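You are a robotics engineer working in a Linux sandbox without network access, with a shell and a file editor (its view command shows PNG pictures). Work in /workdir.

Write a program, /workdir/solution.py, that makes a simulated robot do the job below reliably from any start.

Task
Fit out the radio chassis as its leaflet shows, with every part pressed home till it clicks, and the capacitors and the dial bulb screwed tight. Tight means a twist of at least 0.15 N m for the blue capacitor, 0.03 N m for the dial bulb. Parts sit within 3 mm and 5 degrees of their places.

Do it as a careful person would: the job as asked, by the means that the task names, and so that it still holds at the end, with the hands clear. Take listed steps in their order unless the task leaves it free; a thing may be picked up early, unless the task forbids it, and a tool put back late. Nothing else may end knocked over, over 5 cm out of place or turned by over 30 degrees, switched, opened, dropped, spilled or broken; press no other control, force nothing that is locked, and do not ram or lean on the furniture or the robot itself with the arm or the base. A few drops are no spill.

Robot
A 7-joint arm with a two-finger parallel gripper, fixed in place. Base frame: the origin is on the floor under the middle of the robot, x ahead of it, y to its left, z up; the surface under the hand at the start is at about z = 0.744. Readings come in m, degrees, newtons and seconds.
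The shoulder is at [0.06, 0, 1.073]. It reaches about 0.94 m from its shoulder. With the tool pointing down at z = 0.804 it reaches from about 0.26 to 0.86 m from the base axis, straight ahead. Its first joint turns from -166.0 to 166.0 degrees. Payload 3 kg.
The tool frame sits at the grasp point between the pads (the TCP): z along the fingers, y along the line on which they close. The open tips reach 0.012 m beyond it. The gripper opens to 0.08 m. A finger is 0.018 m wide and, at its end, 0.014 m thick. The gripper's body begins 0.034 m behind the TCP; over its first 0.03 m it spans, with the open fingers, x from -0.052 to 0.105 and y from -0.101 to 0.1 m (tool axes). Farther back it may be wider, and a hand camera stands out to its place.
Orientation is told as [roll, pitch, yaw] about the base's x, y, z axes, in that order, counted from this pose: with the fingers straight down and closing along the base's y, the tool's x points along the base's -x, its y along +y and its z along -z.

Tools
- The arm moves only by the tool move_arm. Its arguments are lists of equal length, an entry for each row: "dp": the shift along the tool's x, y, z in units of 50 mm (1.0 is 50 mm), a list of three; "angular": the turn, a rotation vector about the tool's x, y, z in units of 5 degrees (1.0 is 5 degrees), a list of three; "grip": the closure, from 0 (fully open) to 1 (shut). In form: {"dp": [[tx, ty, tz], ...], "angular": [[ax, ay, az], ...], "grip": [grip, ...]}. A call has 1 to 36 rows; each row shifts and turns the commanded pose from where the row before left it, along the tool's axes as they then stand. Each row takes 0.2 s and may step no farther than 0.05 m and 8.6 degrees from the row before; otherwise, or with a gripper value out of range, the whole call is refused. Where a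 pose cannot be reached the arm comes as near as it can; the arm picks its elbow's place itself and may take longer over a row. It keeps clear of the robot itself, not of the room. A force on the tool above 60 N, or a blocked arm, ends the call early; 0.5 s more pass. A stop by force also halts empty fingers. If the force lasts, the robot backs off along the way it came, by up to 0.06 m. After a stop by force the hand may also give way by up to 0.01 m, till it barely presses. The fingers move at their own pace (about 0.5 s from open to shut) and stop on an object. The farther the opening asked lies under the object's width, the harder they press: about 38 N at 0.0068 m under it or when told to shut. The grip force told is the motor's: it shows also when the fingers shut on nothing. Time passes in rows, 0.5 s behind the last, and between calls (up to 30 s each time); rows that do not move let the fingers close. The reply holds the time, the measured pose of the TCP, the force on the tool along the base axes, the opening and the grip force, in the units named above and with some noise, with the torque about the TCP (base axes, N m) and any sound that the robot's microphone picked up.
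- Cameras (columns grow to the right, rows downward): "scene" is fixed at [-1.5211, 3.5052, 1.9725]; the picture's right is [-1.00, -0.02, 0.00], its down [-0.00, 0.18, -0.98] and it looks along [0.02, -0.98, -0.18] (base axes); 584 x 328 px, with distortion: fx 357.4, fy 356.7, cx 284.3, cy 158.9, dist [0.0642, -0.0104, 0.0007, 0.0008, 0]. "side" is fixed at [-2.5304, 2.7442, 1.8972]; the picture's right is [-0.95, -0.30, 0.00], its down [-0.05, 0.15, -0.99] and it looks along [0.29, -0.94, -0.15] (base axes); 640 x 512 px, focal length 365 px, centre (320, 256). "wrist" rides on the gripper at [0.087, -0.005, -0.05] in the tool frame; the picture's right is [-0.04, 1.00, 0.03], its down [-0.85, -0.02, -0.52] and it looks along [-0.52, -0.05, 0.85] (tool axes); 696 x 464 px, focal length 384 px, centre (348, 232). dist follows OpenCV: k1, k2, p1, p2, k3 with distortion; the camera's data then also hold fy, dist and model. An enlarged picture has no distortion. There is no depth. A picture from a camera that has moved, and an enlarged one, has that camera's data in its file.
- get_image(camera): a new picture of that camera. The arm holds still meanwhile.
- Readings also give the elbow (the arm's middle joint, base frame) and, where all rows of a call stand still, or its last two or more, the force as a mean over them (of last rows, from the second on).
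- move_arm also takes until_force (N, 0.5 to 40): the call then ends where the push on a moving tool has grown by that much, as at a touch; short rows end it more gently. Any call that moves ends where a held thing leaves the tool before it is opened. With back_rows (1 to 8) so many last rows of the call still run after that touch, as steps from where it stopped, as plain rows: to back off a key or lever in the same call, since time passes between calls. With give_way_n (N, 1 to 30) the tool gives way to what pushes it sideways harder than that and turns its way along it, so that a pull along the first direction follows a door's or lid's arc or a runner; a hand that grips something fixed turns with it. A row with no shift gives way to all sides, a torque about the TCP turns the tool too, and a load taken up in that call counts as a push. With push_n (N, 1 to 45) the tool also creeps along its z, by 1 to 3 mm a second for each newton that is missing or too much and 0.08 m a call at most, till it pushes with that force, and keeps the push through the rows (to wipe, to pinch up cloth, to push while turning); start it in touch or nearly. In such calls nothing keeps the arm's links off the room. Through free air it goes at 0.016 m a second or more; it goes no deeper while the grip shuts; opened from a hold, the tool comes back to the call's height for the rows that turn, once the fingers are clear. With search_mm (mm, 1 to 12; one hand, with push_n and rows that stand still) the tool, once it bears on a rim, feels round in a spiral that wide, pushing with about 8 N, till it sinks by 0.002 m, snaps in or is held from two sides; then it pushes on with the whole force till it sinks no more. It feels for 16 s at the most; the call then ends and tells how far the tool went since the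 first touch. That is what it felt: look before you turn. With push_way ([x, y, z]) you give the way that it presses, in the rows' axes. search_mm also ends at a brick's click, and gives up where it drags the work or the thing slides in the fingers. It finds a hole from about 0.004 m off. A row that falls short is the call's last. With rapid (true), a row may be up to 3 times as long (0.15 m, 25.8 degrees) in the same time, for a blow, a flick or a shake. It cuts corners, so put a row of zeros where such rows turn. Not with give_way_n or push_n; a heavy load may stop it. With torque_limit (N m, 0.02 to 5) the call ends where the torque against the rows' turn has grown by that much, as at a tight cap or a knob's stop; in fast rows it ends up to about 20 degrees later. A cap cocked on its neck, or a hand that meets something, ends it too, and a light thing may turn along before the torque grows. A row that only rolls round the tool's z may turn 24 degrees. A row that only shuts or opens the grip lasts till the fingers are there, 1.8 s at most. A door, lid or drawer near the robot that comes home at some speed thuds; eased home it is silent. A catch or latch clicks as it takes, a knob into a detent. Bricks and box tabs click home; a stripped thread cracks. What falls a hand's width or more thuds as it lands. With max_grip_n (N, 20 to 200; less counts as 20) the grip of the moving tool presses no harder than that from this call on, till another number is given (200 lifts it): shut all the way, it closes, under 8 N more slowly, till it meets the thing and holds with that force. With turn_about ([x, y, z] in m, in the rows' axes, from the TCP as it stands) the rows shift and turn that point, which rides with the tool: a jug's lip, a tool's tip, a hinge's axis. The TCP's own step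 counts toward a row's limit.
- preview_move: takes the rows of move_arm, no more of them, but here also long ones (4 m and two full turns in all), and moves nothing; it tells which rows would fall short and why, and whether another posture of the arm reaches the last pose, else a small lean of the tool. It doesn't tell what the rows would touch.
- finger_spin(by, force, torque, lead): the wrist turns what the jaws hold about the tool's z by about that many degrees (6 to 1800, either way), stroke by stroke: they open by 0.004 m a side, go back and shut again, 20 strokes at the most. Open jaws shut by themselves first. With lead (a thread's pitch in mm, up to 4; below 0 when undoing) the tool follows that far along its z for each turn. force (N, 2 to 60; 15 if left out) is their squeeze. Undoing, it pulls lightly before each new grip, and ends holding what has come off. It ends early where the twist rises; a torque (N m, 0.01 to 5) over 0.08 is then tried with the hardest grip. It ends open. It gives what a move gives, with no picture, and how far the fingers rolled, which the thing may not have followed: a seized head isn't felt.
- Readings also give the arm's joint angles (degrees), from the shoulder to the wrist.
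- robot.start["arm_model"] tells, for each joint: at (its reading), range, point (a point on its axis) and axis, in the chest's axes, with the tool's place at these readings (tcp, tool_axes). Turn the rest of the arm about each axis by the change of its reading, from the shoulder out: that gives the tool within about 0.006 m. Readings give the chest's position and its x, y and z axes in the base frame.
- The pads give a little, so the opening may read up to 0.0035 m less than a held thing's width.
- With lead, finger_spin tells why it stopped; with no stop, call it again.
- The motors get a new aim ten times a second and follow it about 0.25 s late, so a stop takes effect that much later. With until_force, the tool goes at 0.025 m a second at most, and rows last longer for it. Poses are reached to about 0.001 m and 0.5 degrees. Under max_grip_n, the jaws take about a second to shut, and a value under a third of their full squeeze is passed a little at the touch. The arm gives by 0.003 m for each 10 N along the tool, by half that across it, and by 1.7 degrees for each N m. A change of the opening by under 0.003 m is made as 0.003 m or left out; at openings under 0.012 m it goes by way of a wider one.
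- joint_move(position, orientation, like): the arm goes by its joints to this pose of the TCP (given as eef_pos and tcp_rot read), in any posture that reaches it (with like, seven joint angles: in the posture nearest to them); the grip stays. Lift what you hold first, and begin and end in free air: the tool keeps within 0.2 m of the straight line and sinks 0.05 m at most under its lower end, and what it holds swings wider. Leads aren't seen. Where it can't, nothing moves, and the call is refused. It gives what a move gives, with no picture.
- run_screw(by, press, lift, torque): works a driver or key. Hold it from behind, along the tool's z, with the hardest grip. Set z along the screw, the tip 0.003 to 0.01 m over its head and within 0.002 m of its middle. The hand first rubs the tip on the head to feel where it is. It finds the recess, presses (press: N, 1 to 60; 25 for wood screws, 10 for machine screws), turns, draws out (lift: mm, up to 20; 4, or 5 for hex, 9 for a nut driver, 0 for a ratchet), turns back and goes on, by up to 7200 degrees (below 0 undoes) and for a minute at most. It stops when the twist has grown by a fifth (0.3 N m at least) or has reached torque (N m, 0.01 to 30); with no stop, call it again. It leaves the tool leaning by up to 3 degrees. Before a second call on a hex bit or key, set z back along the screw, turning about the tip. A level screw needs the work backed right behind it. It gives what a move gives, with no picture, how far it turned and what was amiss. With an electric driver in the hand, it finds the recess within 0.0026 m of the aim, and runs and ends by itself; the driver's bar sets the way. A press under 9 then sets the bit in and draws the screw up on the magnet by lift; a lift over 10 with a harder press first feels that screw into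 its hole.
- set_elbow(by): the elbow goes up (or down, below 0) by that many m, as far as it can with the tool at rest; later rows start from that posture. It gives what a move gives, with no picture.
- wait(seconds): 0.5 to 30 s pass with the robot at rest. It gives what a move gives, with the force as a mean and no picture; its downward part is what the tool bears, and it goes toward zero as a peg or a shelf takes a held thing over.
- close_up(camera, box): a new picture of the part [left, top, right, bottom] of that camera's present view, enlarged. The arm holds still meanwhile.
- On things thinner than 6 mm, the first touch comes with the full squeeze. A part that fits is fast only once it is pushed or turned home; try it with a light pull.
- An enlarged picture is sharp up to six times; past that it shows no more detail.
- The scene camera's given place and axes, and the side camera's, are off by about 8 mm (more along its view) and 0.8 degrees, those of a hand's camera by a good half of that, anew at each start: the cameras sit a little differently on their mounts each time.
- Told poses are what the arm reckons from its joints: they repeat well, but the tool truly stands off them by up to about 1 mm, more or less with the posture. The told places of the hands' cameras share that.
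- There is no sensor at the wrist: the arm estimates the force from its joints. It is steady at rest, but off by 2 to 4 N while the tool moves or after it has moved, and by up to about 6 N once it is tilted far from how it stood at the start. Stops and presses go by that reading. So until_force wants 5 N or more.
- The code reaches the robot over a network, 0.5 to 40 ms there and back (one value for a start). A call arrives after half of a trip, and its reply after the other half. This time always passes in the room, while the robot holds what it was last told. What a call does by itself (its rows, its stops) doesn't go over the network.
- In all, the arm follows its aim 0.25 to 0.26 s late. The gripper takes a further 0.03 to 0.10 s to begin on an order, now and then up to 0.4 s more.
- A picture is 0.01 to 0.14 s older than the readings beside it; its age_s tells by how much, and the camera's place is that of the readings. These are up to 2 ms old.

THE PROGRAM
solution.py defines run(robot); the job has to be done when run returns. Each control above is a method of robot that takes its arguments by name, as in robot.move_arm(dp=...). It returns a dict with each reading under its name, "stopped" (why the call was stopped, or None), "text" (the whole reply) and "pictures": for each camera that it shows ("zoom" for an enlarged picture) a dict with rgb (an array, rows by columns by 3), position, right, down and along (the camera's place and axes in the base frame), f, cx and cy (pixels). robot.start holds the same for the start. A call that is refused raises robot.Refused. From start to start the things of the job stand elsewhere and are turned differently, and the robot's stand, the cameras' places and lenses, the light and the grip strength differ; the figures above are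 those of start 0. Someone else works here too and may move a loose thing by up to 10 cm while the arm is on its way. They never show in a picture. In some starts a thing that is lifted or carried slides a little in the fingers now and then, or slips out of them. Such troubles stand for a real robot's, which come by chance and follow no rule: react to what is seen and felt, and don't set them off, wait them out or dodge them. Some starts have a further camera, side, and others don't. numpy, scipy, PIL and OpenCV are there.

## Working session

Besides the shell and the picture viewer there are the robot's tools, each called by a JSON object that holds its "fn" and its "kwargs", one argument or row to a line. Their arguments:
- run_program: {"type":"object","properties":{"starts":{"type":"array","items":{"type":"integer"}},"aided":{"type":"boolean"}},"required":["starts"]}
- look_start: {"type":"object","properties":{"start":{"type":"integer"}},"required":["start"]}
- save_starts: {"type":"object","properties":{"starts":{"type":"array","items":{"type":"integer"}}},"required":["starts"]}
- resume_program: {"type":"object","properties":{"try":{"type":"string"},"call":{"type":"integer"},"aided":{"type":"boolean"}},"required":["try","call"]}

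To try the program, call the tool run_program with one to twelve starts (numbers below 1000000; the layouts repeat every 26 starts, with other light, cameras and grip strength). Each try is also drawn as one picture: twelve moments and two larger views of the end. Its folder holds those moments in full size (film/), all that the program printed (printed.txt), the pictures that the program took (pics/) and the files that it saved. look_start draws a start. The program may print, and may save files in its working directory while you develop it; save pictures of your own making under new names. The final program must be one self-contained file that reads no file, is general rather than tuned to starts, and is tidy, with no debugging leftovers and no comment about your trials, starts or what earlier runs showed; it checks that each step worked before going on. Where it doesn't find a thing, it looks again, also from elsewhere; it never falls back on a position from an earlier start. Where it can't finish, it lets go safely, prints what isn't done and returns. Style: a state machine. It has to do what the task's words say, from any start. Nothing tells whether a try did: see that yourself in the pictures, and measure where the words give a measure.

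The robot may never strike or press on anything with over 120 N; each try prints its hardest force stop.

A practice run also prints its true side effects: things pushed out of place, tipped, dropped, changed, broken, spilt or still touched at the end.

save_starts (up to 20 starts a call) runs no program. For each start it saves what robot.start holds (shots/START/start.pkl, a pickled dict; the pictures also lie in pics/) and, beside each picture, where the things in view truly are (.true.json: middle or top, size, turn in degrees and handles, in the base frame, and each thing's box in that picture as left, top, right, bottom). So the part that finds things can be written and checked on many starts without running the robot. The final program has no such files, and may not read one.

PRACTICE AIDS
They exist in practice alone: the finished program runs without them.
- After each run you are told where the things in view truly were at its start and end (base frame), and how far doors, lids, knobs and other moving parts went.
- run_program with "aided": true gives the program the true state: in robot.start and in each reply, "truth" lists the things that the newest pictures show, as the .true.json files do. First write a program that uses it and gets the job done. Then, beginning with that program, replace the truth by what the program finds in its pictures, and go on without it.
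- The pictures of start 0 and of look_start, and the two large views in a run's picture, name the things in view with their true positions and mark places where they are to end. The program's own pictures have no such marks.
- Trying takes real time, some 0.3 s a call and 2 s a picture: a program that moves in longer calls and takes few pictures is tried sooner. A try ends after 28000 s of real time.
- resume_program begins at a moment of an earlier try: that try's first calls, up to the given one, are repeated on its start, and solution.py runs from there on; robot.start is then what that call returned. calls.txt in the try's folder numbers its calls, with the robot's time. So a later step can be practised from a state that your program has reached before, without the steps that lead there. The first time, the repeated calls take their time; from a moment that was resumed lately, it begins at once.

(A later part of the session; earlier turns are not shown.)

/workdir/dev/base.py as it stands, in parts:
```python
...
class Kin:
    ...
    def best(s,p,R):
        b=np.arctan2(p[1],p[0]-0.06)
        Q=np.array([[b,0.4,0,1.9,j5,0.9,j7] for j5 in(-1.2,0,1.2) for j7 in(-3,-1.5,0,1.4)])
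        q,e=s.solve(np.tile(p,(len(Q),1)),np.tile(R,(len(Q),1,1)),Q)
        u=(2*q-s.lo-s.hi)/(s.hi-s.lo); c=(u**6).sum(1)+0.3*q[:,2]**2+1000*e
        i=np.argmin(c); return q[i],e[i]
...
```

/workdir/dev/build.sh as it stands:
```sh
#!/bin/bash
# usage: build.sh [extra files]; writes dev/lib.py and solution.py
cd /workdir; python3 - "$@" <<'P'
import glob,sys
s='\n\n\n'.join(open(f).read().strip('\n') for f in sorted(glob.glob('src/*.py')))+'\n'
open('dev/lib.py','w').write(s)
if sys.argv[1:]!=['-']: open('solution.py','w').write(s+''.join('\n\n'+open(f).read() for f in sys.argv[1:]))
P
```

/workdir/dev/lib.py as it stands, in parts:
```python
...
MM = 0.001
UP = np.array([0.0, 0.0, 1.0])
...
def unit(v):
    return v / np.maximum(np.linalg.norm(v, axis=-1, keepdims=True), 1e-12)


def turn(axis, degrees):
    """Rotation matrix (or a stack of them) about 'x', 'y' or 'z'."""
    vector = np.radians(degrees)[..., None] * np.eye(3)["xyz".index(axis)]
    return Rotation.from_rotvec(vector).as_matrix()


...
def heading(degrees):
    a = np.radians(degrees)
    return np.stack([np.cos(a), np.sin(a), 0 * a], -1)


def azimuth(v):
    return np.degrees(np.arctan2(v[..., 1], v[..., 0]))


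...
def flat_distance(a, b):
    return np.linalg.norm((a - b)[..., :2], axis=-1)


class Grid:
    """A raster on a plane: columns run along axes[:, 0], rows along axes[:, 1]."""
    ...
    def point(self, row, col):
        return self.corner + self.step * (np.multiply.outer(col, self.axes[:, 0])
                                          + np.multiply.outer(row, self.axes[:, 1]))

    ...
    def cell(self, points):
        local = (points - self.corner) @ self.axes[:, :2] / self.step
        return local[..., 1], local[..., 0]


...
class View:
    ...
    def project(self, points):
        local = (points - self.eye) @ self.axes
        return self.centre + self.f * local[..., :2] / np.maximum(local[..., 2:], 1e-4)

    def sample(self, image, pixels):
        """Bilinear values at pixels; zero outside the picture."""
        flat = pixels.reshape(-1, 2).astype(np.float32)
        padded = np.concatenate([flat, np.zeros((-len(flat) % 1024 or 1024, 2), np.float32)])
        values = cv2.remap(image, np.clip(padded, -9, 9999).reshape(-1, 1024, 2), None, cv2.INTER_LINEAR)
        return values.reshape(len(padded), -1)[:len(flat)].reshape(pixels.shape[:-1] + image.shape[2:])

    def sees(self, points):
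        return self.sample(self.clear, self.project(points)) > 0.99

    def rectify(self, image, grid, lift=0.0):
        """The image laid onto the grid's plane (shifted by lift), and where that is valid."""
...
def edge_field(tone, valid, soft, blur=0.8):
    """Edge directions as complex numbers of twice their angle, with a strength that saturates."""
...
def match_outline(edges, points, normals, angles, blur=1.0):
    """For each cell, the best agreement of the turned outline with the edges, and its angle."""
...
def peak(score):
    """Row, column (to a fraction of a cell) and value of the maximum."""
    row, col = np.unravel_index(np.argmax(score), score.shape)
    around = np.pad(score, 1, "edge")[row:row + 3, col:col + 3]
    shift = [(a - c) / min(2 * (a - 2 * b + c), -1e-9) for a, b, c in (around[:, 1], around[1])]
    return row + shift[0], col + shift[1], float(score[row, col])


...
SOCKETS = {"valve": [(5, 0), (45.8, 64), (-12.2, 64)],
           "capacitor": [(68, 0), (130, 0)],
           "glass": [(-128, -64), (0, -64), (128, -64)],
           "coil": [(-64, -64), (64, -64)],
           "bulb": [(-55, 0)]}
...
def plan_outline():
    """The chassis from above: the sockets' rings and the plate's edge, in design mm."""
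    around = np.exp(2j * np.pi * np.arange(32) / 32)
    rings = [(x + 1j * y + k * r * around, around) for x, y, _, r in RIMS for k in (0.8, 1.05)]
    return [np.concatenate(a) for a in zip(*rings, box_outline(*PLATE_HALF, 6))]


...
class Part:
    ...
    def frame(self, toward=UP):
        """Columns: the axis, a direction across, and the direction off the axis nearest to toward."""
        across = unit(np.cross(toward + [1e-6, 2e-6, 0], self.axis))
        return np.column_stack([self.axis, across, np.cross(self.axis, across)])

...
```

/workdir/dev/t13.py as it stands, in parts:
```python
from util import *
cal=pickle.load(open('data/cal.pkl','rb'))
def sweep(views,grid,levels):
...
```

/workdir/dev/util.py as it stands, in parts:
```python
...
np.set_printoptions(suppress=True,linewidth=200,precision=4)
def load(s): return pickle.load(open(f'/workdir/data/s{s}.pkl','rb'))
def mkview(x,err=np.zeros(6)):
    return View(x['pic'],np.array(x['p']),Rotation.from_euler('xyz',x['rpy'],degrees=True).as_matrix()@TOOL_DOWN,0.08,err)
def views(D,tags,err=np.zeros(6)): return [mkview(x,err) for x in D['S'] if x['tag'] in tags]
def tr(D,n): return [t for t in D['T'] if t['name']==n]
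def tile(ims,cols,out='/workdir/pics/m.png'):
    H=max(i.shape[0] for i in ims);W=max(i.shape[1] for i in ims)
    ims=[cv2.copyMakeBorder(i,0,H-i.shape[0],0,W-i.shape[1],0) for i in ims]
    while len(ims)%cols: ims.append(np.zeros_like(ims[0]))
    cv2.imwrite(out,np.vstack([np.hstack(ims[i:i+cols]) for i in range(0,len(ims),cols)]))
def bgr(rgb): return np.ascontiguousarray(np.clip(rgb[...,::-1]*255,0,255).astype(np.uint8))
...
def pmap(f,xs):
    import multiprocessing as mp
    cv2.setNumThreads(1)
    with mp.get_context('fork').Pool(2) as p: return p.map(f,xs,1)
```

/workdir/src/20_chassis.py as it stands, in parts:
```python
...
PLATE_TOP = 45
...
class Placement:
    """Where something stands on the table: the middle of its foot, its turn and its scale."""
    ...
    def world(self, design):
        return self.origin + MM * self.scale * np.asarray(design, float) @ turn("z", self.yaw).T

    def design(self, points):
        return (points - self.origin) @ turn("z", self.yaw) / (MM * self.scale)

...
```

View /workdir/pics/m.png

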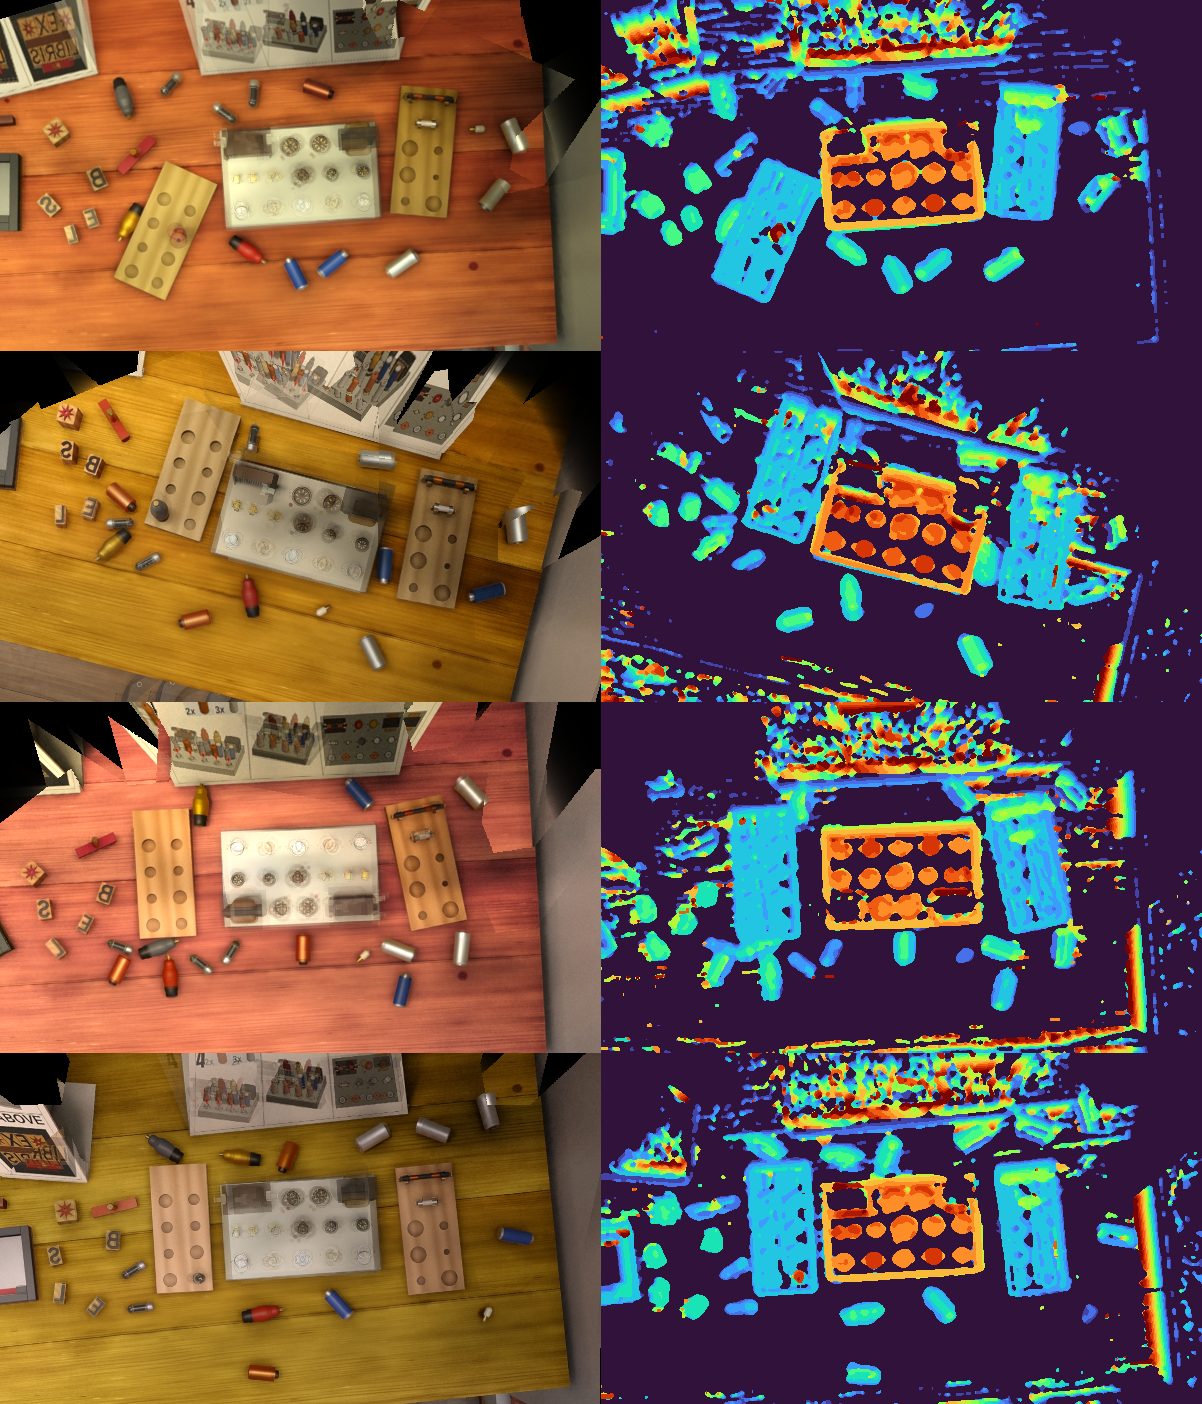

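```bash
cd /workdir && sed -i '/fit_chassis.debug/d' src/20_chassis.py && cat > src/25_room.py <<'P'
# ---------------------------------------------------------------- the table and the leaflets

CARD_HALF_WIDTH, CARD_HALF_DEPTH, CARD_HEIGHT = 0.215, 0.1, 0.28


@dataclass
class Table:
    """The table's top: x runs along its front edge, y toward the back, counted from the robot."""
    frame: Placement
    low: np.ndarray
    high: np.ndarray

    def margins(self, points):
        """How far the points lie inside the left, front, right and back edges."""
        local = self.frame.design(points)[..., :2] * MM
        return np.concatenate([local - self.low, self.high - local], -1)


def mosaic(views, images, grid, lift=0.0, steepness=4):
    """The views' images blended on the grid's plane, steep views first; zero where none shows it."""
    total, weights, points = 0, 1e-12, grid.points()
    for view, image in zip(views, images):
        warped, valid = view.rectify(image, grid, lift)
        weight = (valid * unit(view.eye - points)[..., 2] ** steepness).astype(np.float32)
        total, weights = total + warped.T * weight.T, weights + weight.T
    return (total / weights).T


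def typical_tone(views, points):
    return np.median(np.concatenate([v.sample(v.tone, v.project(points))[v.sees(points)] for v in views]), 0)


def plate_tone(views, chassis):
    return typical_tone(views, chassis.world(list(product(range(-150, 151, 10), (-92, -32, 28), [PLATE_TOP]))))


def wood_images(views, chassis):
    """For each view: 1 where it shows the colour of the table, -1 where it shows greys."""
    grey = plate_tone(views, chassis)[1:]
    wood = typical_tone(views, chassis.origin + 0.19 * heading(azimuth(-chassis.origin) + np.arange(-50.0, 50)))
    wood = wood[1:] - grey
    return [np.clip(4 * ((v.tone[..., 1:] - grey) @ wood / (wood @ wood) - 0.5), -1, 1) for v in views]


def best_run(values):
    """Start, end and sum of the stretch with the greatest sum."""
    sums = np.append(0, np.cumsum(values))
    end = np.argmax(sums - np.minimum.accumulate(sums))
    start = np.argmin(sums[:end + 1])
    return start, end, sums[end] - sums[start]


def find_table(views, chassis):
    images, found = wood_images(views, chassis), []
    for yaw in azimuth(chassis.origin) - 90 + np.arange(-45.0, 45):
        grid = Grid(UP * chassis.origin[2], turn("z", yaw), (-1.2, 1.2), (0, 1.3), 0.01)
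        wood = mosaic(views, images, grid) - 0.02
        left, right = 0, None
        for _ in range(2):
            front = best_run(wood[:60, left:right].sum(1))[0]
            left, right, score = best_run(wood[front:75].sum(0))
        back = front + np.argmax(np.cumsum((wood[front:, left:right] > 0).mean(1) - 0.08))
        score -= wood[:, :left].sum() + wood[:, right:].sum() + wood[:front, left:right].sum() - wood.sum() + wood[75:, left:right].sum()
        corners = np.array([(left, front), (right, back)]) * grid.step - [1.2, 0]
        found.append((score, Table(Placement(UP * chassis.origin[2], yaw, 1), *corners)))
    return max(found, key=lambda f: f[0])[1]
P
cat > dev/t14.py <<'P'
from util import *
cal=pickle.load(open('data/cal.pkl','rb'))
def one(s):
    D=load(s); c,e=cal[s]; V=views(D,['over','find']); b=azimuth(c.origin)
    g=Grid(UP*c.origin[2],turn('z',b-90),(-1.2,1.2),(-0.1,1.5),0.008)
    w=mosaic(V,wood_images(V,c),g); im=bgr(np.dstack([w*.5+.5]*3))
    T=find_table(V,c); P=T.frame.world(1000*np.array([[*T.low,0],[T.low[0],T.high[1],0],[*T.high,0],[T.high[0],T.low[1],0]]))
    cv2.polylines(im,[np.int32(np.stack(g.cell(P)[::-1],1))],True,(0,0,255))
    for t in D['T']:
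        if 'leaflet' in t['name']:
            P=np.array(t['centre'])+(np.array([[1,1,0],[1,-1,0],[-1,-1,0],[-1,1,0]])*t['size']/2)@turn('z',t['yaw']).T
            cv2.polylines(im,[np.int32(np.stack(g.cell(P)[::-1],1))],True,(0,255,0))
    print(s,round(T.frame.yaw),T.low,T.high,[(t['yaw'],t['size'][0],T.frame.design(np.array(t['centre']))[:2].round().tolist()) for t in D['T'] if 'leaflet' in t['name']],T.frame.design(c.origin)[:2].round())
    im=im[::-1].copy(); cv2.putText(im,str(s),(5,20),0,0.7,(0,255,255),2); return im
tile(pmap(one,range(18)),6)
P
dev/build.sh - && python3 dev/t14.py
```

```text
1 -82 [-1.11  0.25] [0.54 1.06] [(-82.0, 0.42, [31.0, 930.0])] [ 34. 650.]
3 -53 [-1.17  0.29] [0.44 1.14] [(-43.0, 0.406, [-68.0, 972.0])] [-72. 686.]
5 -83 [-1.2   0.23] [0.38 1.02] [(-82.0, 0.436, [-123.0, 904.0])] [-151.  438.]
7 -99 [-1.19  0.28] [0.51 1.08] [(-99.0, 0.451, [7.0, 957.0])] [ 23. 656.]
9 -81 [-1.16  0.25] [0.54 1.05] [(-79.0, 0.399, [38.0, 935.0])] [ 33. 623.]
11 -81 [-1.2   0.22] [0.41 1.09] [(-77.0, 0.435, [-120.0, 928.0])] [-97. 613.]
13 -58 [-1.2   0.15] [0.83 1.24] [(-79.0, 0.393, [447.0, 852.0])] [272. 511.]
15 -85 [-1.08  0.22] [0.6  1.01] [(-86.0, 0.401, [119.0, 905.0]), (-86.0, 0.401, [-531.0, 904.0])] [ 93. 585.]
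17 -95 [-1.2   0.21] [0.27 1.02] [(-94.0, 0.443, [-225.0, 904.0])] [-221.  576.]
0 -86 [-1.    0.24] [0.58 1.03] [(-85.0, 0.437, [68.0, 928.0]), (-96.0, 0.437, [-563.0, 883.0])] [ 54. 618.]
2 -48 [-1.2   0.31] [0.38 1.09] [(-49.0, 0.416, [-88.0, 982.0])] [-119.  678.]
4 -127 [-1.16  0.22] [0.55 1.03] [(-127.0, 0.416, [58.0, 894.0]), (-124.0, 0.416, [-577.0, 882.0])] [ 34. 646.]
6 -80 [-1.11  0.25] [0.54 1.03] [(-79.0, 0.445, [37.0, 941.0])] [ 55. 627.]
8 -90 [-1.17  0.21] [0.51 1.  ] [(-90.0, 0.403, [7.0, 895.0])] [ 10. 586.]
10 -90 [-1.2  0.2] [0.42 1.04] [(-86.0, 0.42, [-106.0, 906.0])] [-85. 604.]
12 -122 [-1.2   0.23] [0.5  1.03] [(-122.0, 0.424, [-33.0, 909.0])] [ -0. 612.]
14 -96 [-1.13  0.24] [0.44 1.02] [(-94.0, 0.403, [-119.0, 924.0])] [-41. 581.]
16 -85 [-1.09  0.3 ] [0.57 1.09] [(-85.0, 0.414, [77.0, 975.0])] [ 93. 661.]
```

View /workdir/pics/m.png

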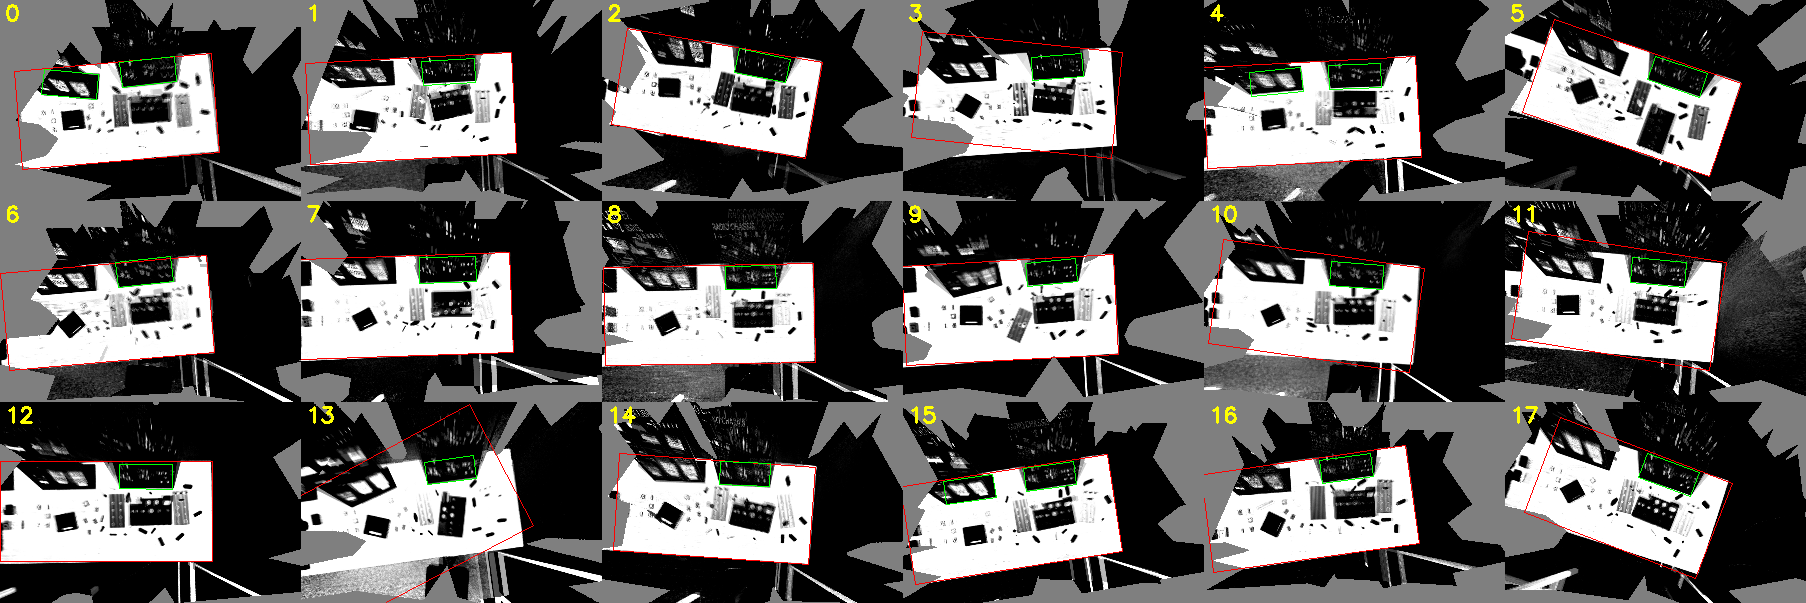

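```bash
cd /workdir && cat > src/25_room.py <<'P'
# ---------------------------------------------------------------- the table and the leaflets

CARD_WIDTH, CARD_DEPTH, CARD_HEIGHT = 420, 193, 265


@dataclass
class Table:
    """The table's top: x runs along its front edge, y toward the back, counted from the robot."""
    frame: Placement
    low: np.ndarray
    high: np.ndarray

    def margins(self, points):
        """How far the points lie inside the left, front, right and back edges."""
        local = self.frame.design(points)[..., :2] * MM
        return np.concatenate([local - self.low, self.high - local], -1)


def mosaic(views, images, grid, lift=0.0, steepness=6):
    """The views' images blended on the grid's plane, steep views first; zero where none shows it."""
    total, weights, points = 0, 1e-12, grid.points()
    for view, image in zip(views, images):
        warped, valid = view.rectify(image, grid, lift)
        weight = (valid * unit(view.eye - points)[..., 2] ** steepness).astype(np.float32)
        total, weights = total + warped.T * weight.T, weights + weight.T
    return (total / weights).T


def typical_tone(views, points):
    return np.median(np.concatenate([v.sample(v.tone, v.project(points))[v.sees(points)] for v in views]), 0)


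def plate_tone(views, chassis):
    return typical_tone(views, chassis.world(list(product(range(-150, 151, 10), (-92, -32, 28), [PLATE_TOP]))))


class WoodMap:
    """How much each spot at the table's height has the colour of its wood (1) rather than a grey (0)."""
    STEP = 0.005

    def __init__(self, views, chassis):
        grey = plate_tone(views, chassis)[1:]
        before = chassis.origin + 0.19 * heading(azimuth(-chassis.origin) + np.arange(-60.0, 60))
        wood = typical_tone(views, before)[1:] - grey
        images = [np.clip((v.tone[..., 1:] - grey) @ wood / (wood @ wood), 0.1, 0.9) for v in views]
        self.origin = UP * chassis.origin[2]
        self.grid = Grid(self.origin, np.eye(3), (-0.5, 1.5), (-1.5, 1.5), self.STEP)
        self.share = mosaic(views, images, self.grid)
        self.share[self.share < 0.05] = np.nan

    def turned(self, yaw, x_range, y_range):
        grid = Grid(self.origin, turn("z", yaw), x_range, y_range, self.STEP)
        return grid, ndimage.map_coordinates(self.share, self.grid.cell(grid.points()), order=1, cval=np.nan)


def rise(values, axis):
    """From -1 to 1: how clearly the values step up along the axis."""
    return np.nan_to_num(np.tanh((np.roll(values, -2, axis) - np.roll(values, 2, axis)) / 0.5))


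def find_table(wood, bearing):
    """The table from its straight edges; a side that does not show is taken to be far away."""
    def front_edge(yaw):
        share = wood.turned(yaw, (-1, 1), (0.1, 0.45))[1]
        return rise(share, 0)[2:-2].sum(1).max()

    yaw = max(bearing - 90 + np.arange(-45, 45, 0.5), key=front_edge)
    share = wood.turned(yaw, (-1, 1), (0, 1.3))[1]
    ys, xs = np.linspace(0, 1.3, share.shape[0]), np.linspace(-1, 1, share.shape[1])
    across = ndimage.uniform_filter1d(rise(share, 0).sum(1), 3)
    front = ys[np.argmax(across * (ys > 0.1) * (ys < 0.45))]
    back = ys[np.argmin(across * (ys > front + 0.7) * (ys < 1.28))]
    along = ndimage.uniform_filter1d(rise(share, 1)[(ys > front) & (ys < back)].mean(0), 3) * (np.abs(xs) < 0.98)
    left = xs[np.argmax(along)] if along.max() > 0.5 else -1.5
    right = xs[np.argmin(along)] if along.min() < -0.25 else 1.5
    return Table(Placement(wood.origin, yaw, 1), np.array([left, front]), np.array([right, back]))


def best_run(values):
    """Start, end and sum of the stretch with the greatest sum, for each row."""
    sums = np.cumsum(np.pad(values, ((0, 0), (1, 0))), 1)
    gain = sums - np.minimum.accumulate(sums, 1)
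    end = gain.argmax(1)
    start = np.where(np.arange(sums.shape[1]) <= end[:, None], sums, np.inf).argmin(1)
    return start, end, gain.max(1)


def find_cards(wood, table):
    """The standing leaflets, from the long straight edges where their feet meet the wood."""
    found = []
    for yaw in table.frame.yaw + np.arange(-30.0, 31):
        grid, share = wood.turned(yaw, (-1.2, 1.2), (0.3, 1.3))
        to_back = table.margins(grid.points())[..., 3]
        foot = -ndimage.uniform_filter1d(rise(share, 0), 2, 0) * (to_back > 0.1) * (to_back < 0.42)
        score = ndimage.uniform_filter1d(foot, int(CARD_WIDTH * MM / grid.step), 1)
        for row, col in np.argwhere((score == ndimage.maximum_filter(score, 61)) & (score > 0.3)):
            first = max(col - 54, 0)
            paper = np.nan_to_num(0.5 - share[row + 1:row + 3, first:col + 55]).mean(0)
            start, end, _ = (a[0] for a in best_run(paper[None]))
            scale = np.clip((end - start) * grid.step / MM / CARD_WIDTH, 0.92, 1.1)
            middle = grid.point(row, first + (start + end - 1) / 2) + grid.axes[:, 1] * CARD_DEPTH / 2 * MM * scale
            found.append((score[row, col], Placement(middle, yaw, scale)))
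    cards = []
    for _, card in sorted(found, key=lambda f: -f[0]):
        if all(flat_distance(card.origin, other.origin) > 0.4 for other in cards):
            cards.append(card)
    return cards
P
cat > dev/t14.py <<'P'
from util import *
cal=pickle.load(open('data/cal.pkl','rb'))
def one(s):
    D=load(s); c,e=cal[s]; V=views(D,['over','find']) if len(sys.argv)<2 else views(D,['over','find','grid','cal'],e); b=azimuth(c.origin); t0=time.time()
    W=WoodMap(V,c); g,w=W.turned(b-90,(-1.2,1.2),(-0.1,1.5)); im=bgr(np.dstack([np.nan_to_num(w,nan=.5)]*3))
    T=find_table(W,b); P=T.frame.world(1000*np.array([[*T.low,0],[T.low[0],T.high[1],0],[*T.high,0],[T.high[0],T.low[1],0]]))
    cv2.polylines(im,[np.int32(np.stack(g.cell(P)[::-1],1))],True,(0,0,255),2)
    C=find_cards(W,T); o=[]
    for k in C:
        cv2.polylines(im,[np.int32(np.stack(g.cell(k.world(np.array([[1,1,0],[1,-1,0],[-1,-1,0],[-1,1,0]])*[210,96,0]))[::-1],1))],True,(0,255,0),2)
    for t in D['T']:
        if 'leaflet' in t['name'] and C:
            k=min(C,key=lambda k:flat_distance(k.origin,t['centre'])); o.append((k.design(np.array(t['centre']))[:2].round().tolist(),round(k.yaw-t['yaw']),round(k.scale*420-1000*t['size'][0]),(np.array(t['size'])/t['size'][0]*420).round().tolist()[1:]))
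    print(s,round(T.frame.yaw),T.low,T.high,len(C),o,round(time.time()-t0))
    im=cv2.resize(im[::-1],None,fx=.6,fy=.6); cv2.putText(im,str(s),(5,20),0,0.7,(0,255,255),2); return im
tile(pmap(one,range(18)),6)
P
dev/build.sh - && python3 dev/t14.py all | cut -d']' -f3- ; python3 dev/t14.py
```

```text
 2 [([-4.0, -9.0], 0, 10, [192.0, 265.0])] 1
 2 [([-1.0, -9.0], 0, 14, [193.0, 266.0])] 1
 4 [([-3.0, -8.0], -1, 9, [193.0, 266.0]), ([11.0, -9.0], -1, 24, [193.0, 266.0])] 1
 2 [([0.0, -9.0], 1, 10, [193.0, 265.0])] 1
 4 [([-3.0, -9.0], 0, 7, [193.0, 266.0])] 1
 3 [([-2.0, -7.0], 0, 10, [193.0, 265.0])] 1
 4 [([-1.0, -6.0], 0, 11, [192.0, 265.0])] 1
 3 [([3.0, -8.0], 0, 7, [193.0, 265.0])] 1
 2 [([-0.0, -7.0], 0, 6, [193.0, 266.0])] 1
 2 [([-1.0, -11.0], -1, 13, [193.0, 265.0]), ([10.0, -7.0], 0, 23, [193.0, 265.0])] 1
 3 [([1.0, -7.0], 0, 9, [192.0, 265.0])] 1
 3 [([-3.0, -8.0], 0, 14, [193.0, 266.0])] 1
 3 [([-0.0, -9.0], 1, 11, [193.0, 265.0])] 1
 3 [([-0.0, -8.0], 1, 11, [193.0, 265.0])] 1
 3 [([0.0, -8.0], 0, 10, [193.0, 266.0])] 1
 3 [([-2.0, -7.0], 0, 7, [192.0, 265.0])] 1
 3 [([-2.0, -8.0], 0, 9, [193.0, 266.0]), ([12.0, -6.0], 0, 14, [193.0, 266.0])] 1
 3 [([3.0, -9.0], 1, 12, [192.0, 265.0])] 1
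1 -82 [-1.5    0.245] [0.54 1.06] 2 [([2.0, -19.0], -1, 15, [192.0, 265.0])] 1
2 -47 [-1.5   0.31] [0.385 1.095] 2 [([3.0, 4.0], 0, 4, [193.0, 266.0])] 1
4 -126 [-1.5    0.225] [0.555 1.03 ] 4 [([-5.0, -14.0], -1, 14, [193.0, 266.0]), ([11.0, -19.0], -1, 24, [193.0, 266.0])] 1
6 -80 [-1.5    0.245] [0.54  1.035] 2 [([-4.0, 2.0], 0, 5, [193.0, 265.0])] 1
8 -90 [-1.5   0.21] [0.505 1.005] 3 [([-3.0, -4.0], 0, 7, [193.0, 266.0])] 1
10 -86 [-1.5    0.225] [0.46 1.02] 3 [([-2.0, -2.0], 0, 10, [193.0, 265.0])] 1
12 -121 [-1.5    0.225] [0.495 1.03 ] 4 [([-6.0, -6.0], 0, 11, [192.0, 265.0])] 1
14 -96 [-1.5    0.235] [0.44 1.02] 2 [([1.0, 1.0], -2, 2, [193.0, 265.0])] 1
16 -84 [-1.5    0.295] [0.575 1.09 ] 2 [([1.0, -11.0], 0, 6, [193.0, 266.0])] 1
0 -86 [-1.5   0.24] [0.575 1.03 ] 2 [([2.0, -2.0], 0, 8, [193.0, 265.0]), ([1.0, -0.0], 0, 13, [193.0, 265.0])] 1
3 -43 [-1.5  0.3] [0.535 1.095] 3 [([-6.0, -5.0], -1, 9, [192.0, 265.0])] 1
5 -82 [-1.5    0.225] [0.38 1.02] 3 [([-4.0, -5.0], 1, 9, [193.0, 266.0])] 1
7 -99 [-1.5    0.275] [0.505 1.08 ] 3 [([1.0, -8.0], 1, 9, [193.0, 265.0])] 1
9 -81 [-1.5   0.25] [0.54  1.055] 3 [([-4.0, -7.0], 0, 11, [193.0, 265.0])] 1
11 -77 [-1.5   0.25] [0.44 1.05] 3 [([0.0, -8.0], 0, 10, [193.0, 266.0])] 1
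13 -79 [-1.5   0.27] [0.62  1.065] 3 [([-3.0, -6.0], 1, 12, [192.0, 265.0])] 1
15 -85 [-1.5    0.215] [0.6   1.015] 3 [([3.0, -8.0], 0, 9, [193.0, 266.0]), ([14.0, -3.0], 0, 19, [193.0, 266.0])] 1
17 -92 [-1.5    0.225] [0.285 1.015] 3 [([4.0, -4.0], 2, 7, [192.0, 265.0])] 1/workdir/dev/lib.py:401: RuntimeWarning: Mean of empty slice.
  paper = np.nan_to_num(0.5 - share[row + 1:row + 3, first:col + 55]).mean(0)
numpy/_core/_methods.py:136: RuntimeWarning: invalid value encountered in divide
  ret = um.true_divide(
/workdir/dev/lib.py:401: RuntimeWarning: Mean of empty slice.
  paper = np.nan_to_num(0.5 - share[row + 1:row + 3, first:col + 55]).mean(0)
numpy/_core/_methods.py:136: RuntimeWarning: invalid value encountered in divide
  ret = um.true_divide(
/workdir/dev/lib.py:401: RuntimeWarning: Mean of empty slice.
  paper = np.nan_to_num(0.5 - share[row + 1:row + 3, first:col + 55]).mean(0)
numpy/_core/_methods.py:136: RuntimeWarning: invalid value encountered in divide
  ret = um.true_divide(
/workdir/dev/lib.py:401: RuntimeWarning: Mean of empty slice.
  paper = np.nan_to_num(0.5 - share[row + 1:row + 3, first:col + 55]).mean(0)
numpy/_core/_methods.py:136: RuntimeWarning: invalid value encountered in divide
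  ret = um.true_divide(
```

View /workdir/pics/m.png

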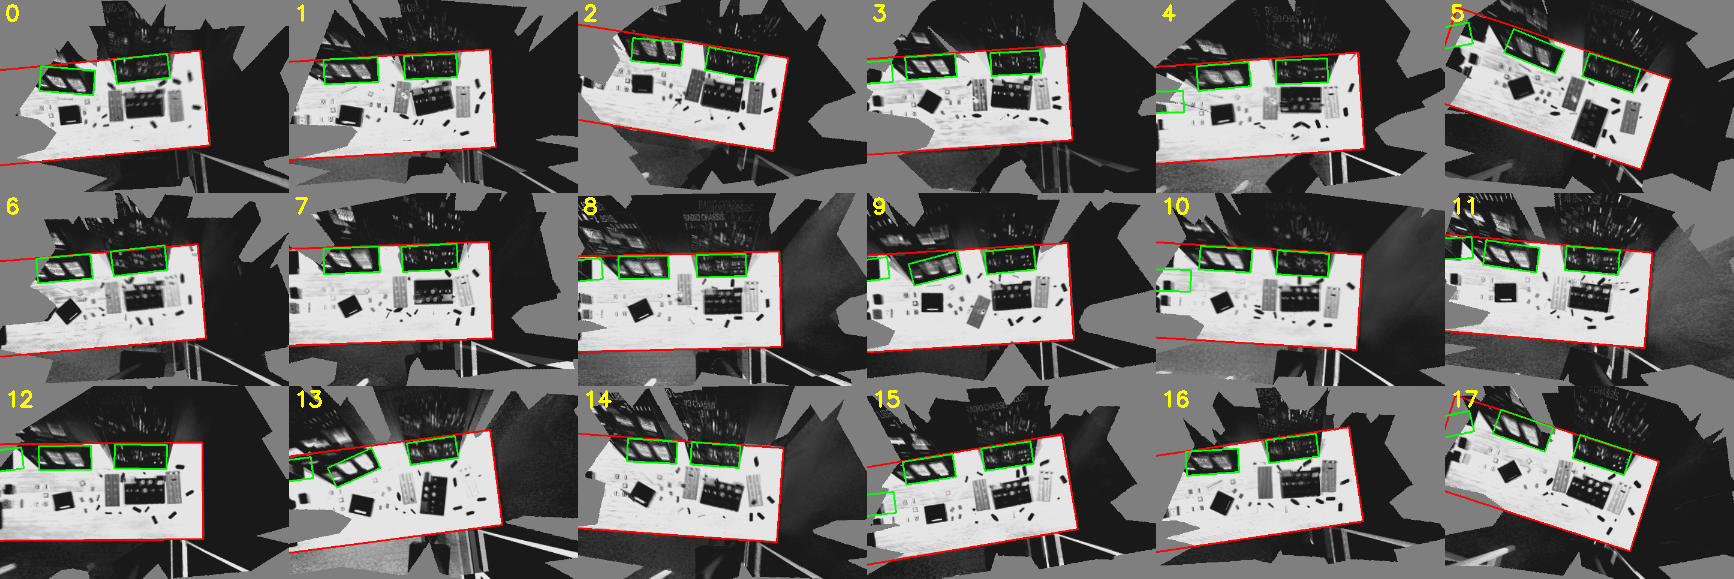

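```bash
cd /workdir && python3 - <<'P'
s=open('src/25_room.py').read()
s=s.replace("""(score > 0.3)):
            first = max(col - 54, 0)
            paper = np.nan_to_num(0.5 - share[row + 1:row + 3, first:col + 55]).mean(0)
            start, end, _ = (a[0] for a in best_run(paper[None]))
            scale = np.clip((end - start) * grid.step / MM / CARD_WIDTH, 0.92, 1.1)
            middle = grid.point(row, first + (start + end - 1) / 2) + grid.axes[:, 1] * CARD_DEPTH / 2 * MM * scale
            found.append((score[row, col], Placement(middle, yaw, scale)))
""","""(score > 0.35)):
            first = max(col - 54, 0)
            start, end = best_run(np.nan_to_num(0.5 - share[row + 1:row + 3, first:col + 55]).sum(0))
            scale = np.clip((end - start - 2) * grid.step / MM / CARD_WIDTH, 0.92, 1.1)
            card = Placement(grid.point(row - 1, first + (start + end - 1) / 2), yaw, scale)
            found.append((score[row, col], replace(card, origin=card.world([0, CARD_DEPTH / 2, 0]))))
""")
a=s.index('def best_run'); b=s.index('def find_cards')
s=s[:a]+'''def best_run(values):
    """Start and end of the stretch with the greatest sum."""
    sums = np.append(0, np.cumsum(values))
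    end = np.argmax(sums - np.minimum.accumulate(sums))
    return np.argmin(sums[:end + 1]), end


'''+s[b:]
s=s.replace("wood.turned(yaw, (-1.2, 1.2), (0.3, 1.3))","wood.turned(yaw, (-1.1, 1.1), (0.3, 1.3))")
open('src/25_room.py','w').write(s)
P
cat > dev/t15.py <<'P'
from util import *
cal=pickle.load(open('data/cal.pkl','rb'))
def one(s):
    D=load(s); c,e=cal[s]; V=views(D,['over','find','grid','cal'],e); b=azimuth(c.origin)
    W=WoodMap(V,c); T=find_table(W,b); C=find_cards(W,T); return T,C
R=pmap(one,range(18)); pickle.dump(R,open('data/room.pkl','wb')); ims=[]
for s in range(18):
    D=load(s); c,e=cal[s]; k=min(R[s][1],key=lambda k:flat_distance(k.origin,c.origin))
    for v in views(D,['leafz'],e):
        g=Grid(k.world([0,-CARD_DEPTH/2,0]),turn('z',k.yaw)@turn('x',70),(-0.24,0.24),(-0.01,0.31),0.0008*k.scale)
        t,m=v.rectify(v.tone,g); E=edge_field(t,m,0.03,0.6); pts,nr=plan_outline(); best=[]
        for sc in np.arange(0.34,0.44,0.01):
            S,A=match_outline(E,pts*sc/0.8,nr,(-1.5,0,1.5),0.7); r,cc,val=peak(S); best.append((val,sc,r,cc,A[round(r),round(cc)]))
        val,sc,r,cc,a=max(best); print(s,round(val,2),round(sc,2),round(r),round(cc),a)
        im=bgr(v.rectify(v.rgb,g)[0]*1.4)
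        for x,y in SOCKETS['valve']: cv2.circle(im,(round(cc+x*sc/.8),round(r+y*sc/.8)),0,(0,255,0))
        ims.append(cv2.resize(im[max(0,round(r)-55):round(r)+55,round(cc)-80:round(cc)+80][::-1],None,fx=2,fy=2))
tile(ims,6)
P
dev/build.sh - && python3 dev/t15.py
```

```text
Traceback (most recent call last):
  File "/workdir/dev/t15.py", line 9, in <module>
    for v in views(D,['leafz'],e):
             ~~~~~^^^^^^^^^^^^^^^
  File "/workdir/dev/util.py", line 9, in views
    def views(D,tags,err=np.zeros(6)): return [mkview(x,err) for x in D['S'] if x['tag'] in tags]
                                               ~~~~~~^^^^^^^
  File "/workdir/dev/util.py", line 8, in mkview
    return View(x['pic'],np.array(x['p']),Rotation.from_euler('xyz',x['rpy'],degrees=True).as_matrix()@TOOL_DOWN,0.08,err)
                                  ~^^^^^
KeyError: 'p'
```

View /workdir/pics/m.png

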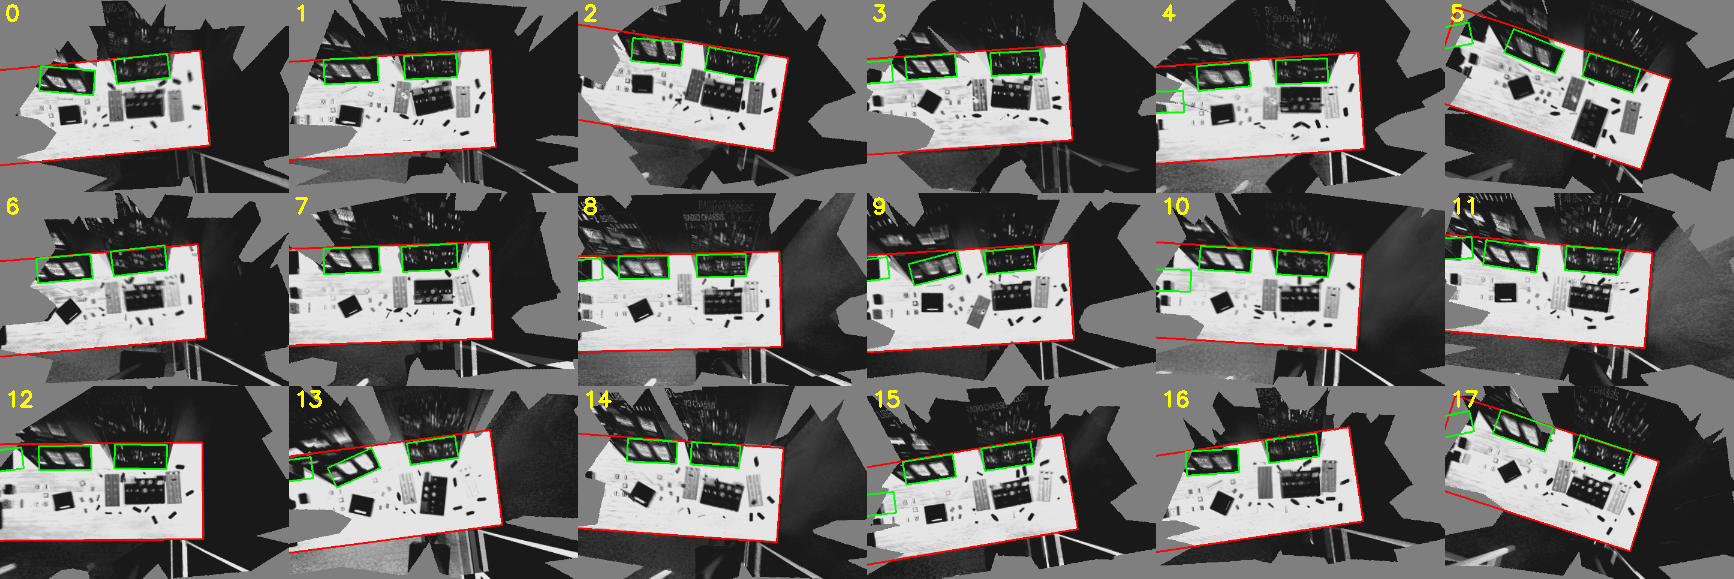

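```bash
cd /workdir && python3 - <<'P'
s=open('dev/util.py').read()
s=s.replace("def load(s): return pickle.load(open(f'/workdir/data/s{s}.pkl','rb'))","""def load(s):
    D=pickle.load(open(f'/workdir/data/s{s}.pkl','rb'))
    for a,b in zip(D['S'],D['S'][1:]):
        if 'p' not in b: b['p']=a['p']; b['rpy']=a['rpy']
    return D""")
open('dev/util.py','w').write(s)
P
python3 dev/t15.py
```

```text
0 0.57 0.38 100 450 1.5
1 0.59 0.38 103 461 1.5
2 0.57 0.37 100 463 1.5
3 0.6 0.38 105 478 1.5
4 0.56 0.38 104 465 1.5
5 0.58 0.37 101 448 1.5
6 0.57 0.38 101 448 1.5
7 0.56 0.38 100 440 1.5
8 0.62 0.38 102 479 1.5
9 0.6 0.38 101 478 0.0
10 0.6 0.38 104 462 1.5
11 0.58 0.38 101 455 1.5
12 0.6 0.37 107 459 1.5
13 0.59 0.38 105 487 1.5
14 0.62 0.38 103 485 1.5
15 0.59 0.38 102 477 1.5
16 0.61 0.38 104 473 1.5
17 0.58 0.38 100 451 1.5
```

View /workdir/pics/m.png

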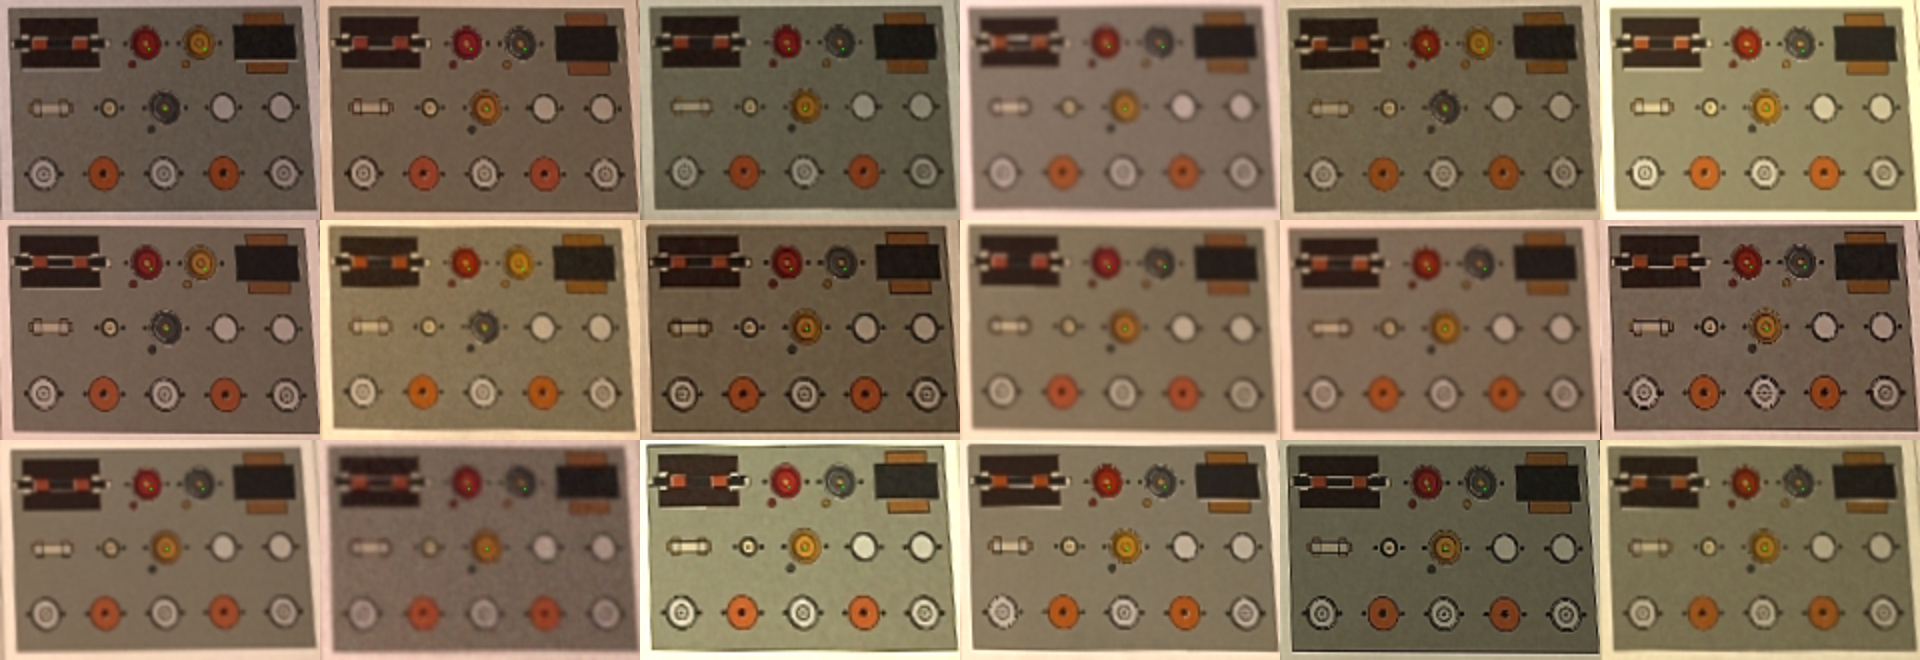

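```bash
cd /workdir && cat > dev/t15.py <<'P'
from util import *
cal=pickle.load(open('data/cal.pkl','rb'));R=pickle.load(open('data/room.pkl','rb')); ims=[]
for s in (0,5,9,14):
    D=load(s); c,e=cal[s]; k=min(R[s][1],key=lambda k:flat_distance(k.origin,c.origin)); o=[]
    v=views(D,['leafz'],e)[0]
    for lean in (70,65,60,57,55,52,50):
        g=Grid(k.world([0,-CARD_DEPTH/2,0]),turn('z',k.yaw)@turn('x',lean),(-0.24,0.24),(-0.01,0.36),0.0008*k.scale)
        t,m=v.rectify(v.tone,g); E=edge_field(t,m,0.03,0.6); pts,nr=plan_outline(); best=[]
        for sc in np.arange(0.36,0.44,0.01):
            S,A=match_outline(E,pts*sc/0.8,nr,(-1,0,1),0.7); r,cc,val=peak(S); best.append((val,sc,r,cc,A[round(r),round(cc)]))
        val,sc,r,cc,a=max(best); o.append((lean,round(val,2),round(float(sc),2),int(a)))
        if lean==55: w=views(D,['leaf'],e)[0]; ims.append(bgr(w.rectify(w.rgb,g)[0]*1.3)[::-1])
    print(s,o)
tile(ims,2)
P
python3 dev/t15.py
```

```text
0 [(70, 0.57, 0.38, 1), (65, 0.74, 0.38, 0), (60, 0.81, 0.38, 0), (57, 0.76, 0.38, 0), (55, 0.73, 0.38, 0), (52, 0.68, 0.39, -1), (50, 0.64, 0.39, -1)]
5 [(70, 0.57, 0.38, 1), (65, 0.75, 0.38, 0), (60, 0.81, 0.38, 0), (57, 0.79, 0.38, 0), (55, 0.76, 0.38, -1), (52, 0.72, 0.38, -1), (50, 0.68, 0.38, -1)]
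9 [(70, 0.6, 0.38, 0), (65, 0.75, 0.38, 0), (60, 0.79, 0.38, -1), (57, 0.78, 0.38, -1), (55, 0.76, 0.39, -1), (52, 0.72, 0.39, -1), (50, 0.69, 0.38, -1)]
14 [(70, 0.62, 0.38, 1), (65, 0.74, 0.39, 0), (60, 0.82, 0.39, 0), (57, 0.79, 0.39, 0), (55, 0.77, 0.39, -1), (52, 0.74, 0.39, -1), (50, 0.71, 0.39, -1)]
```

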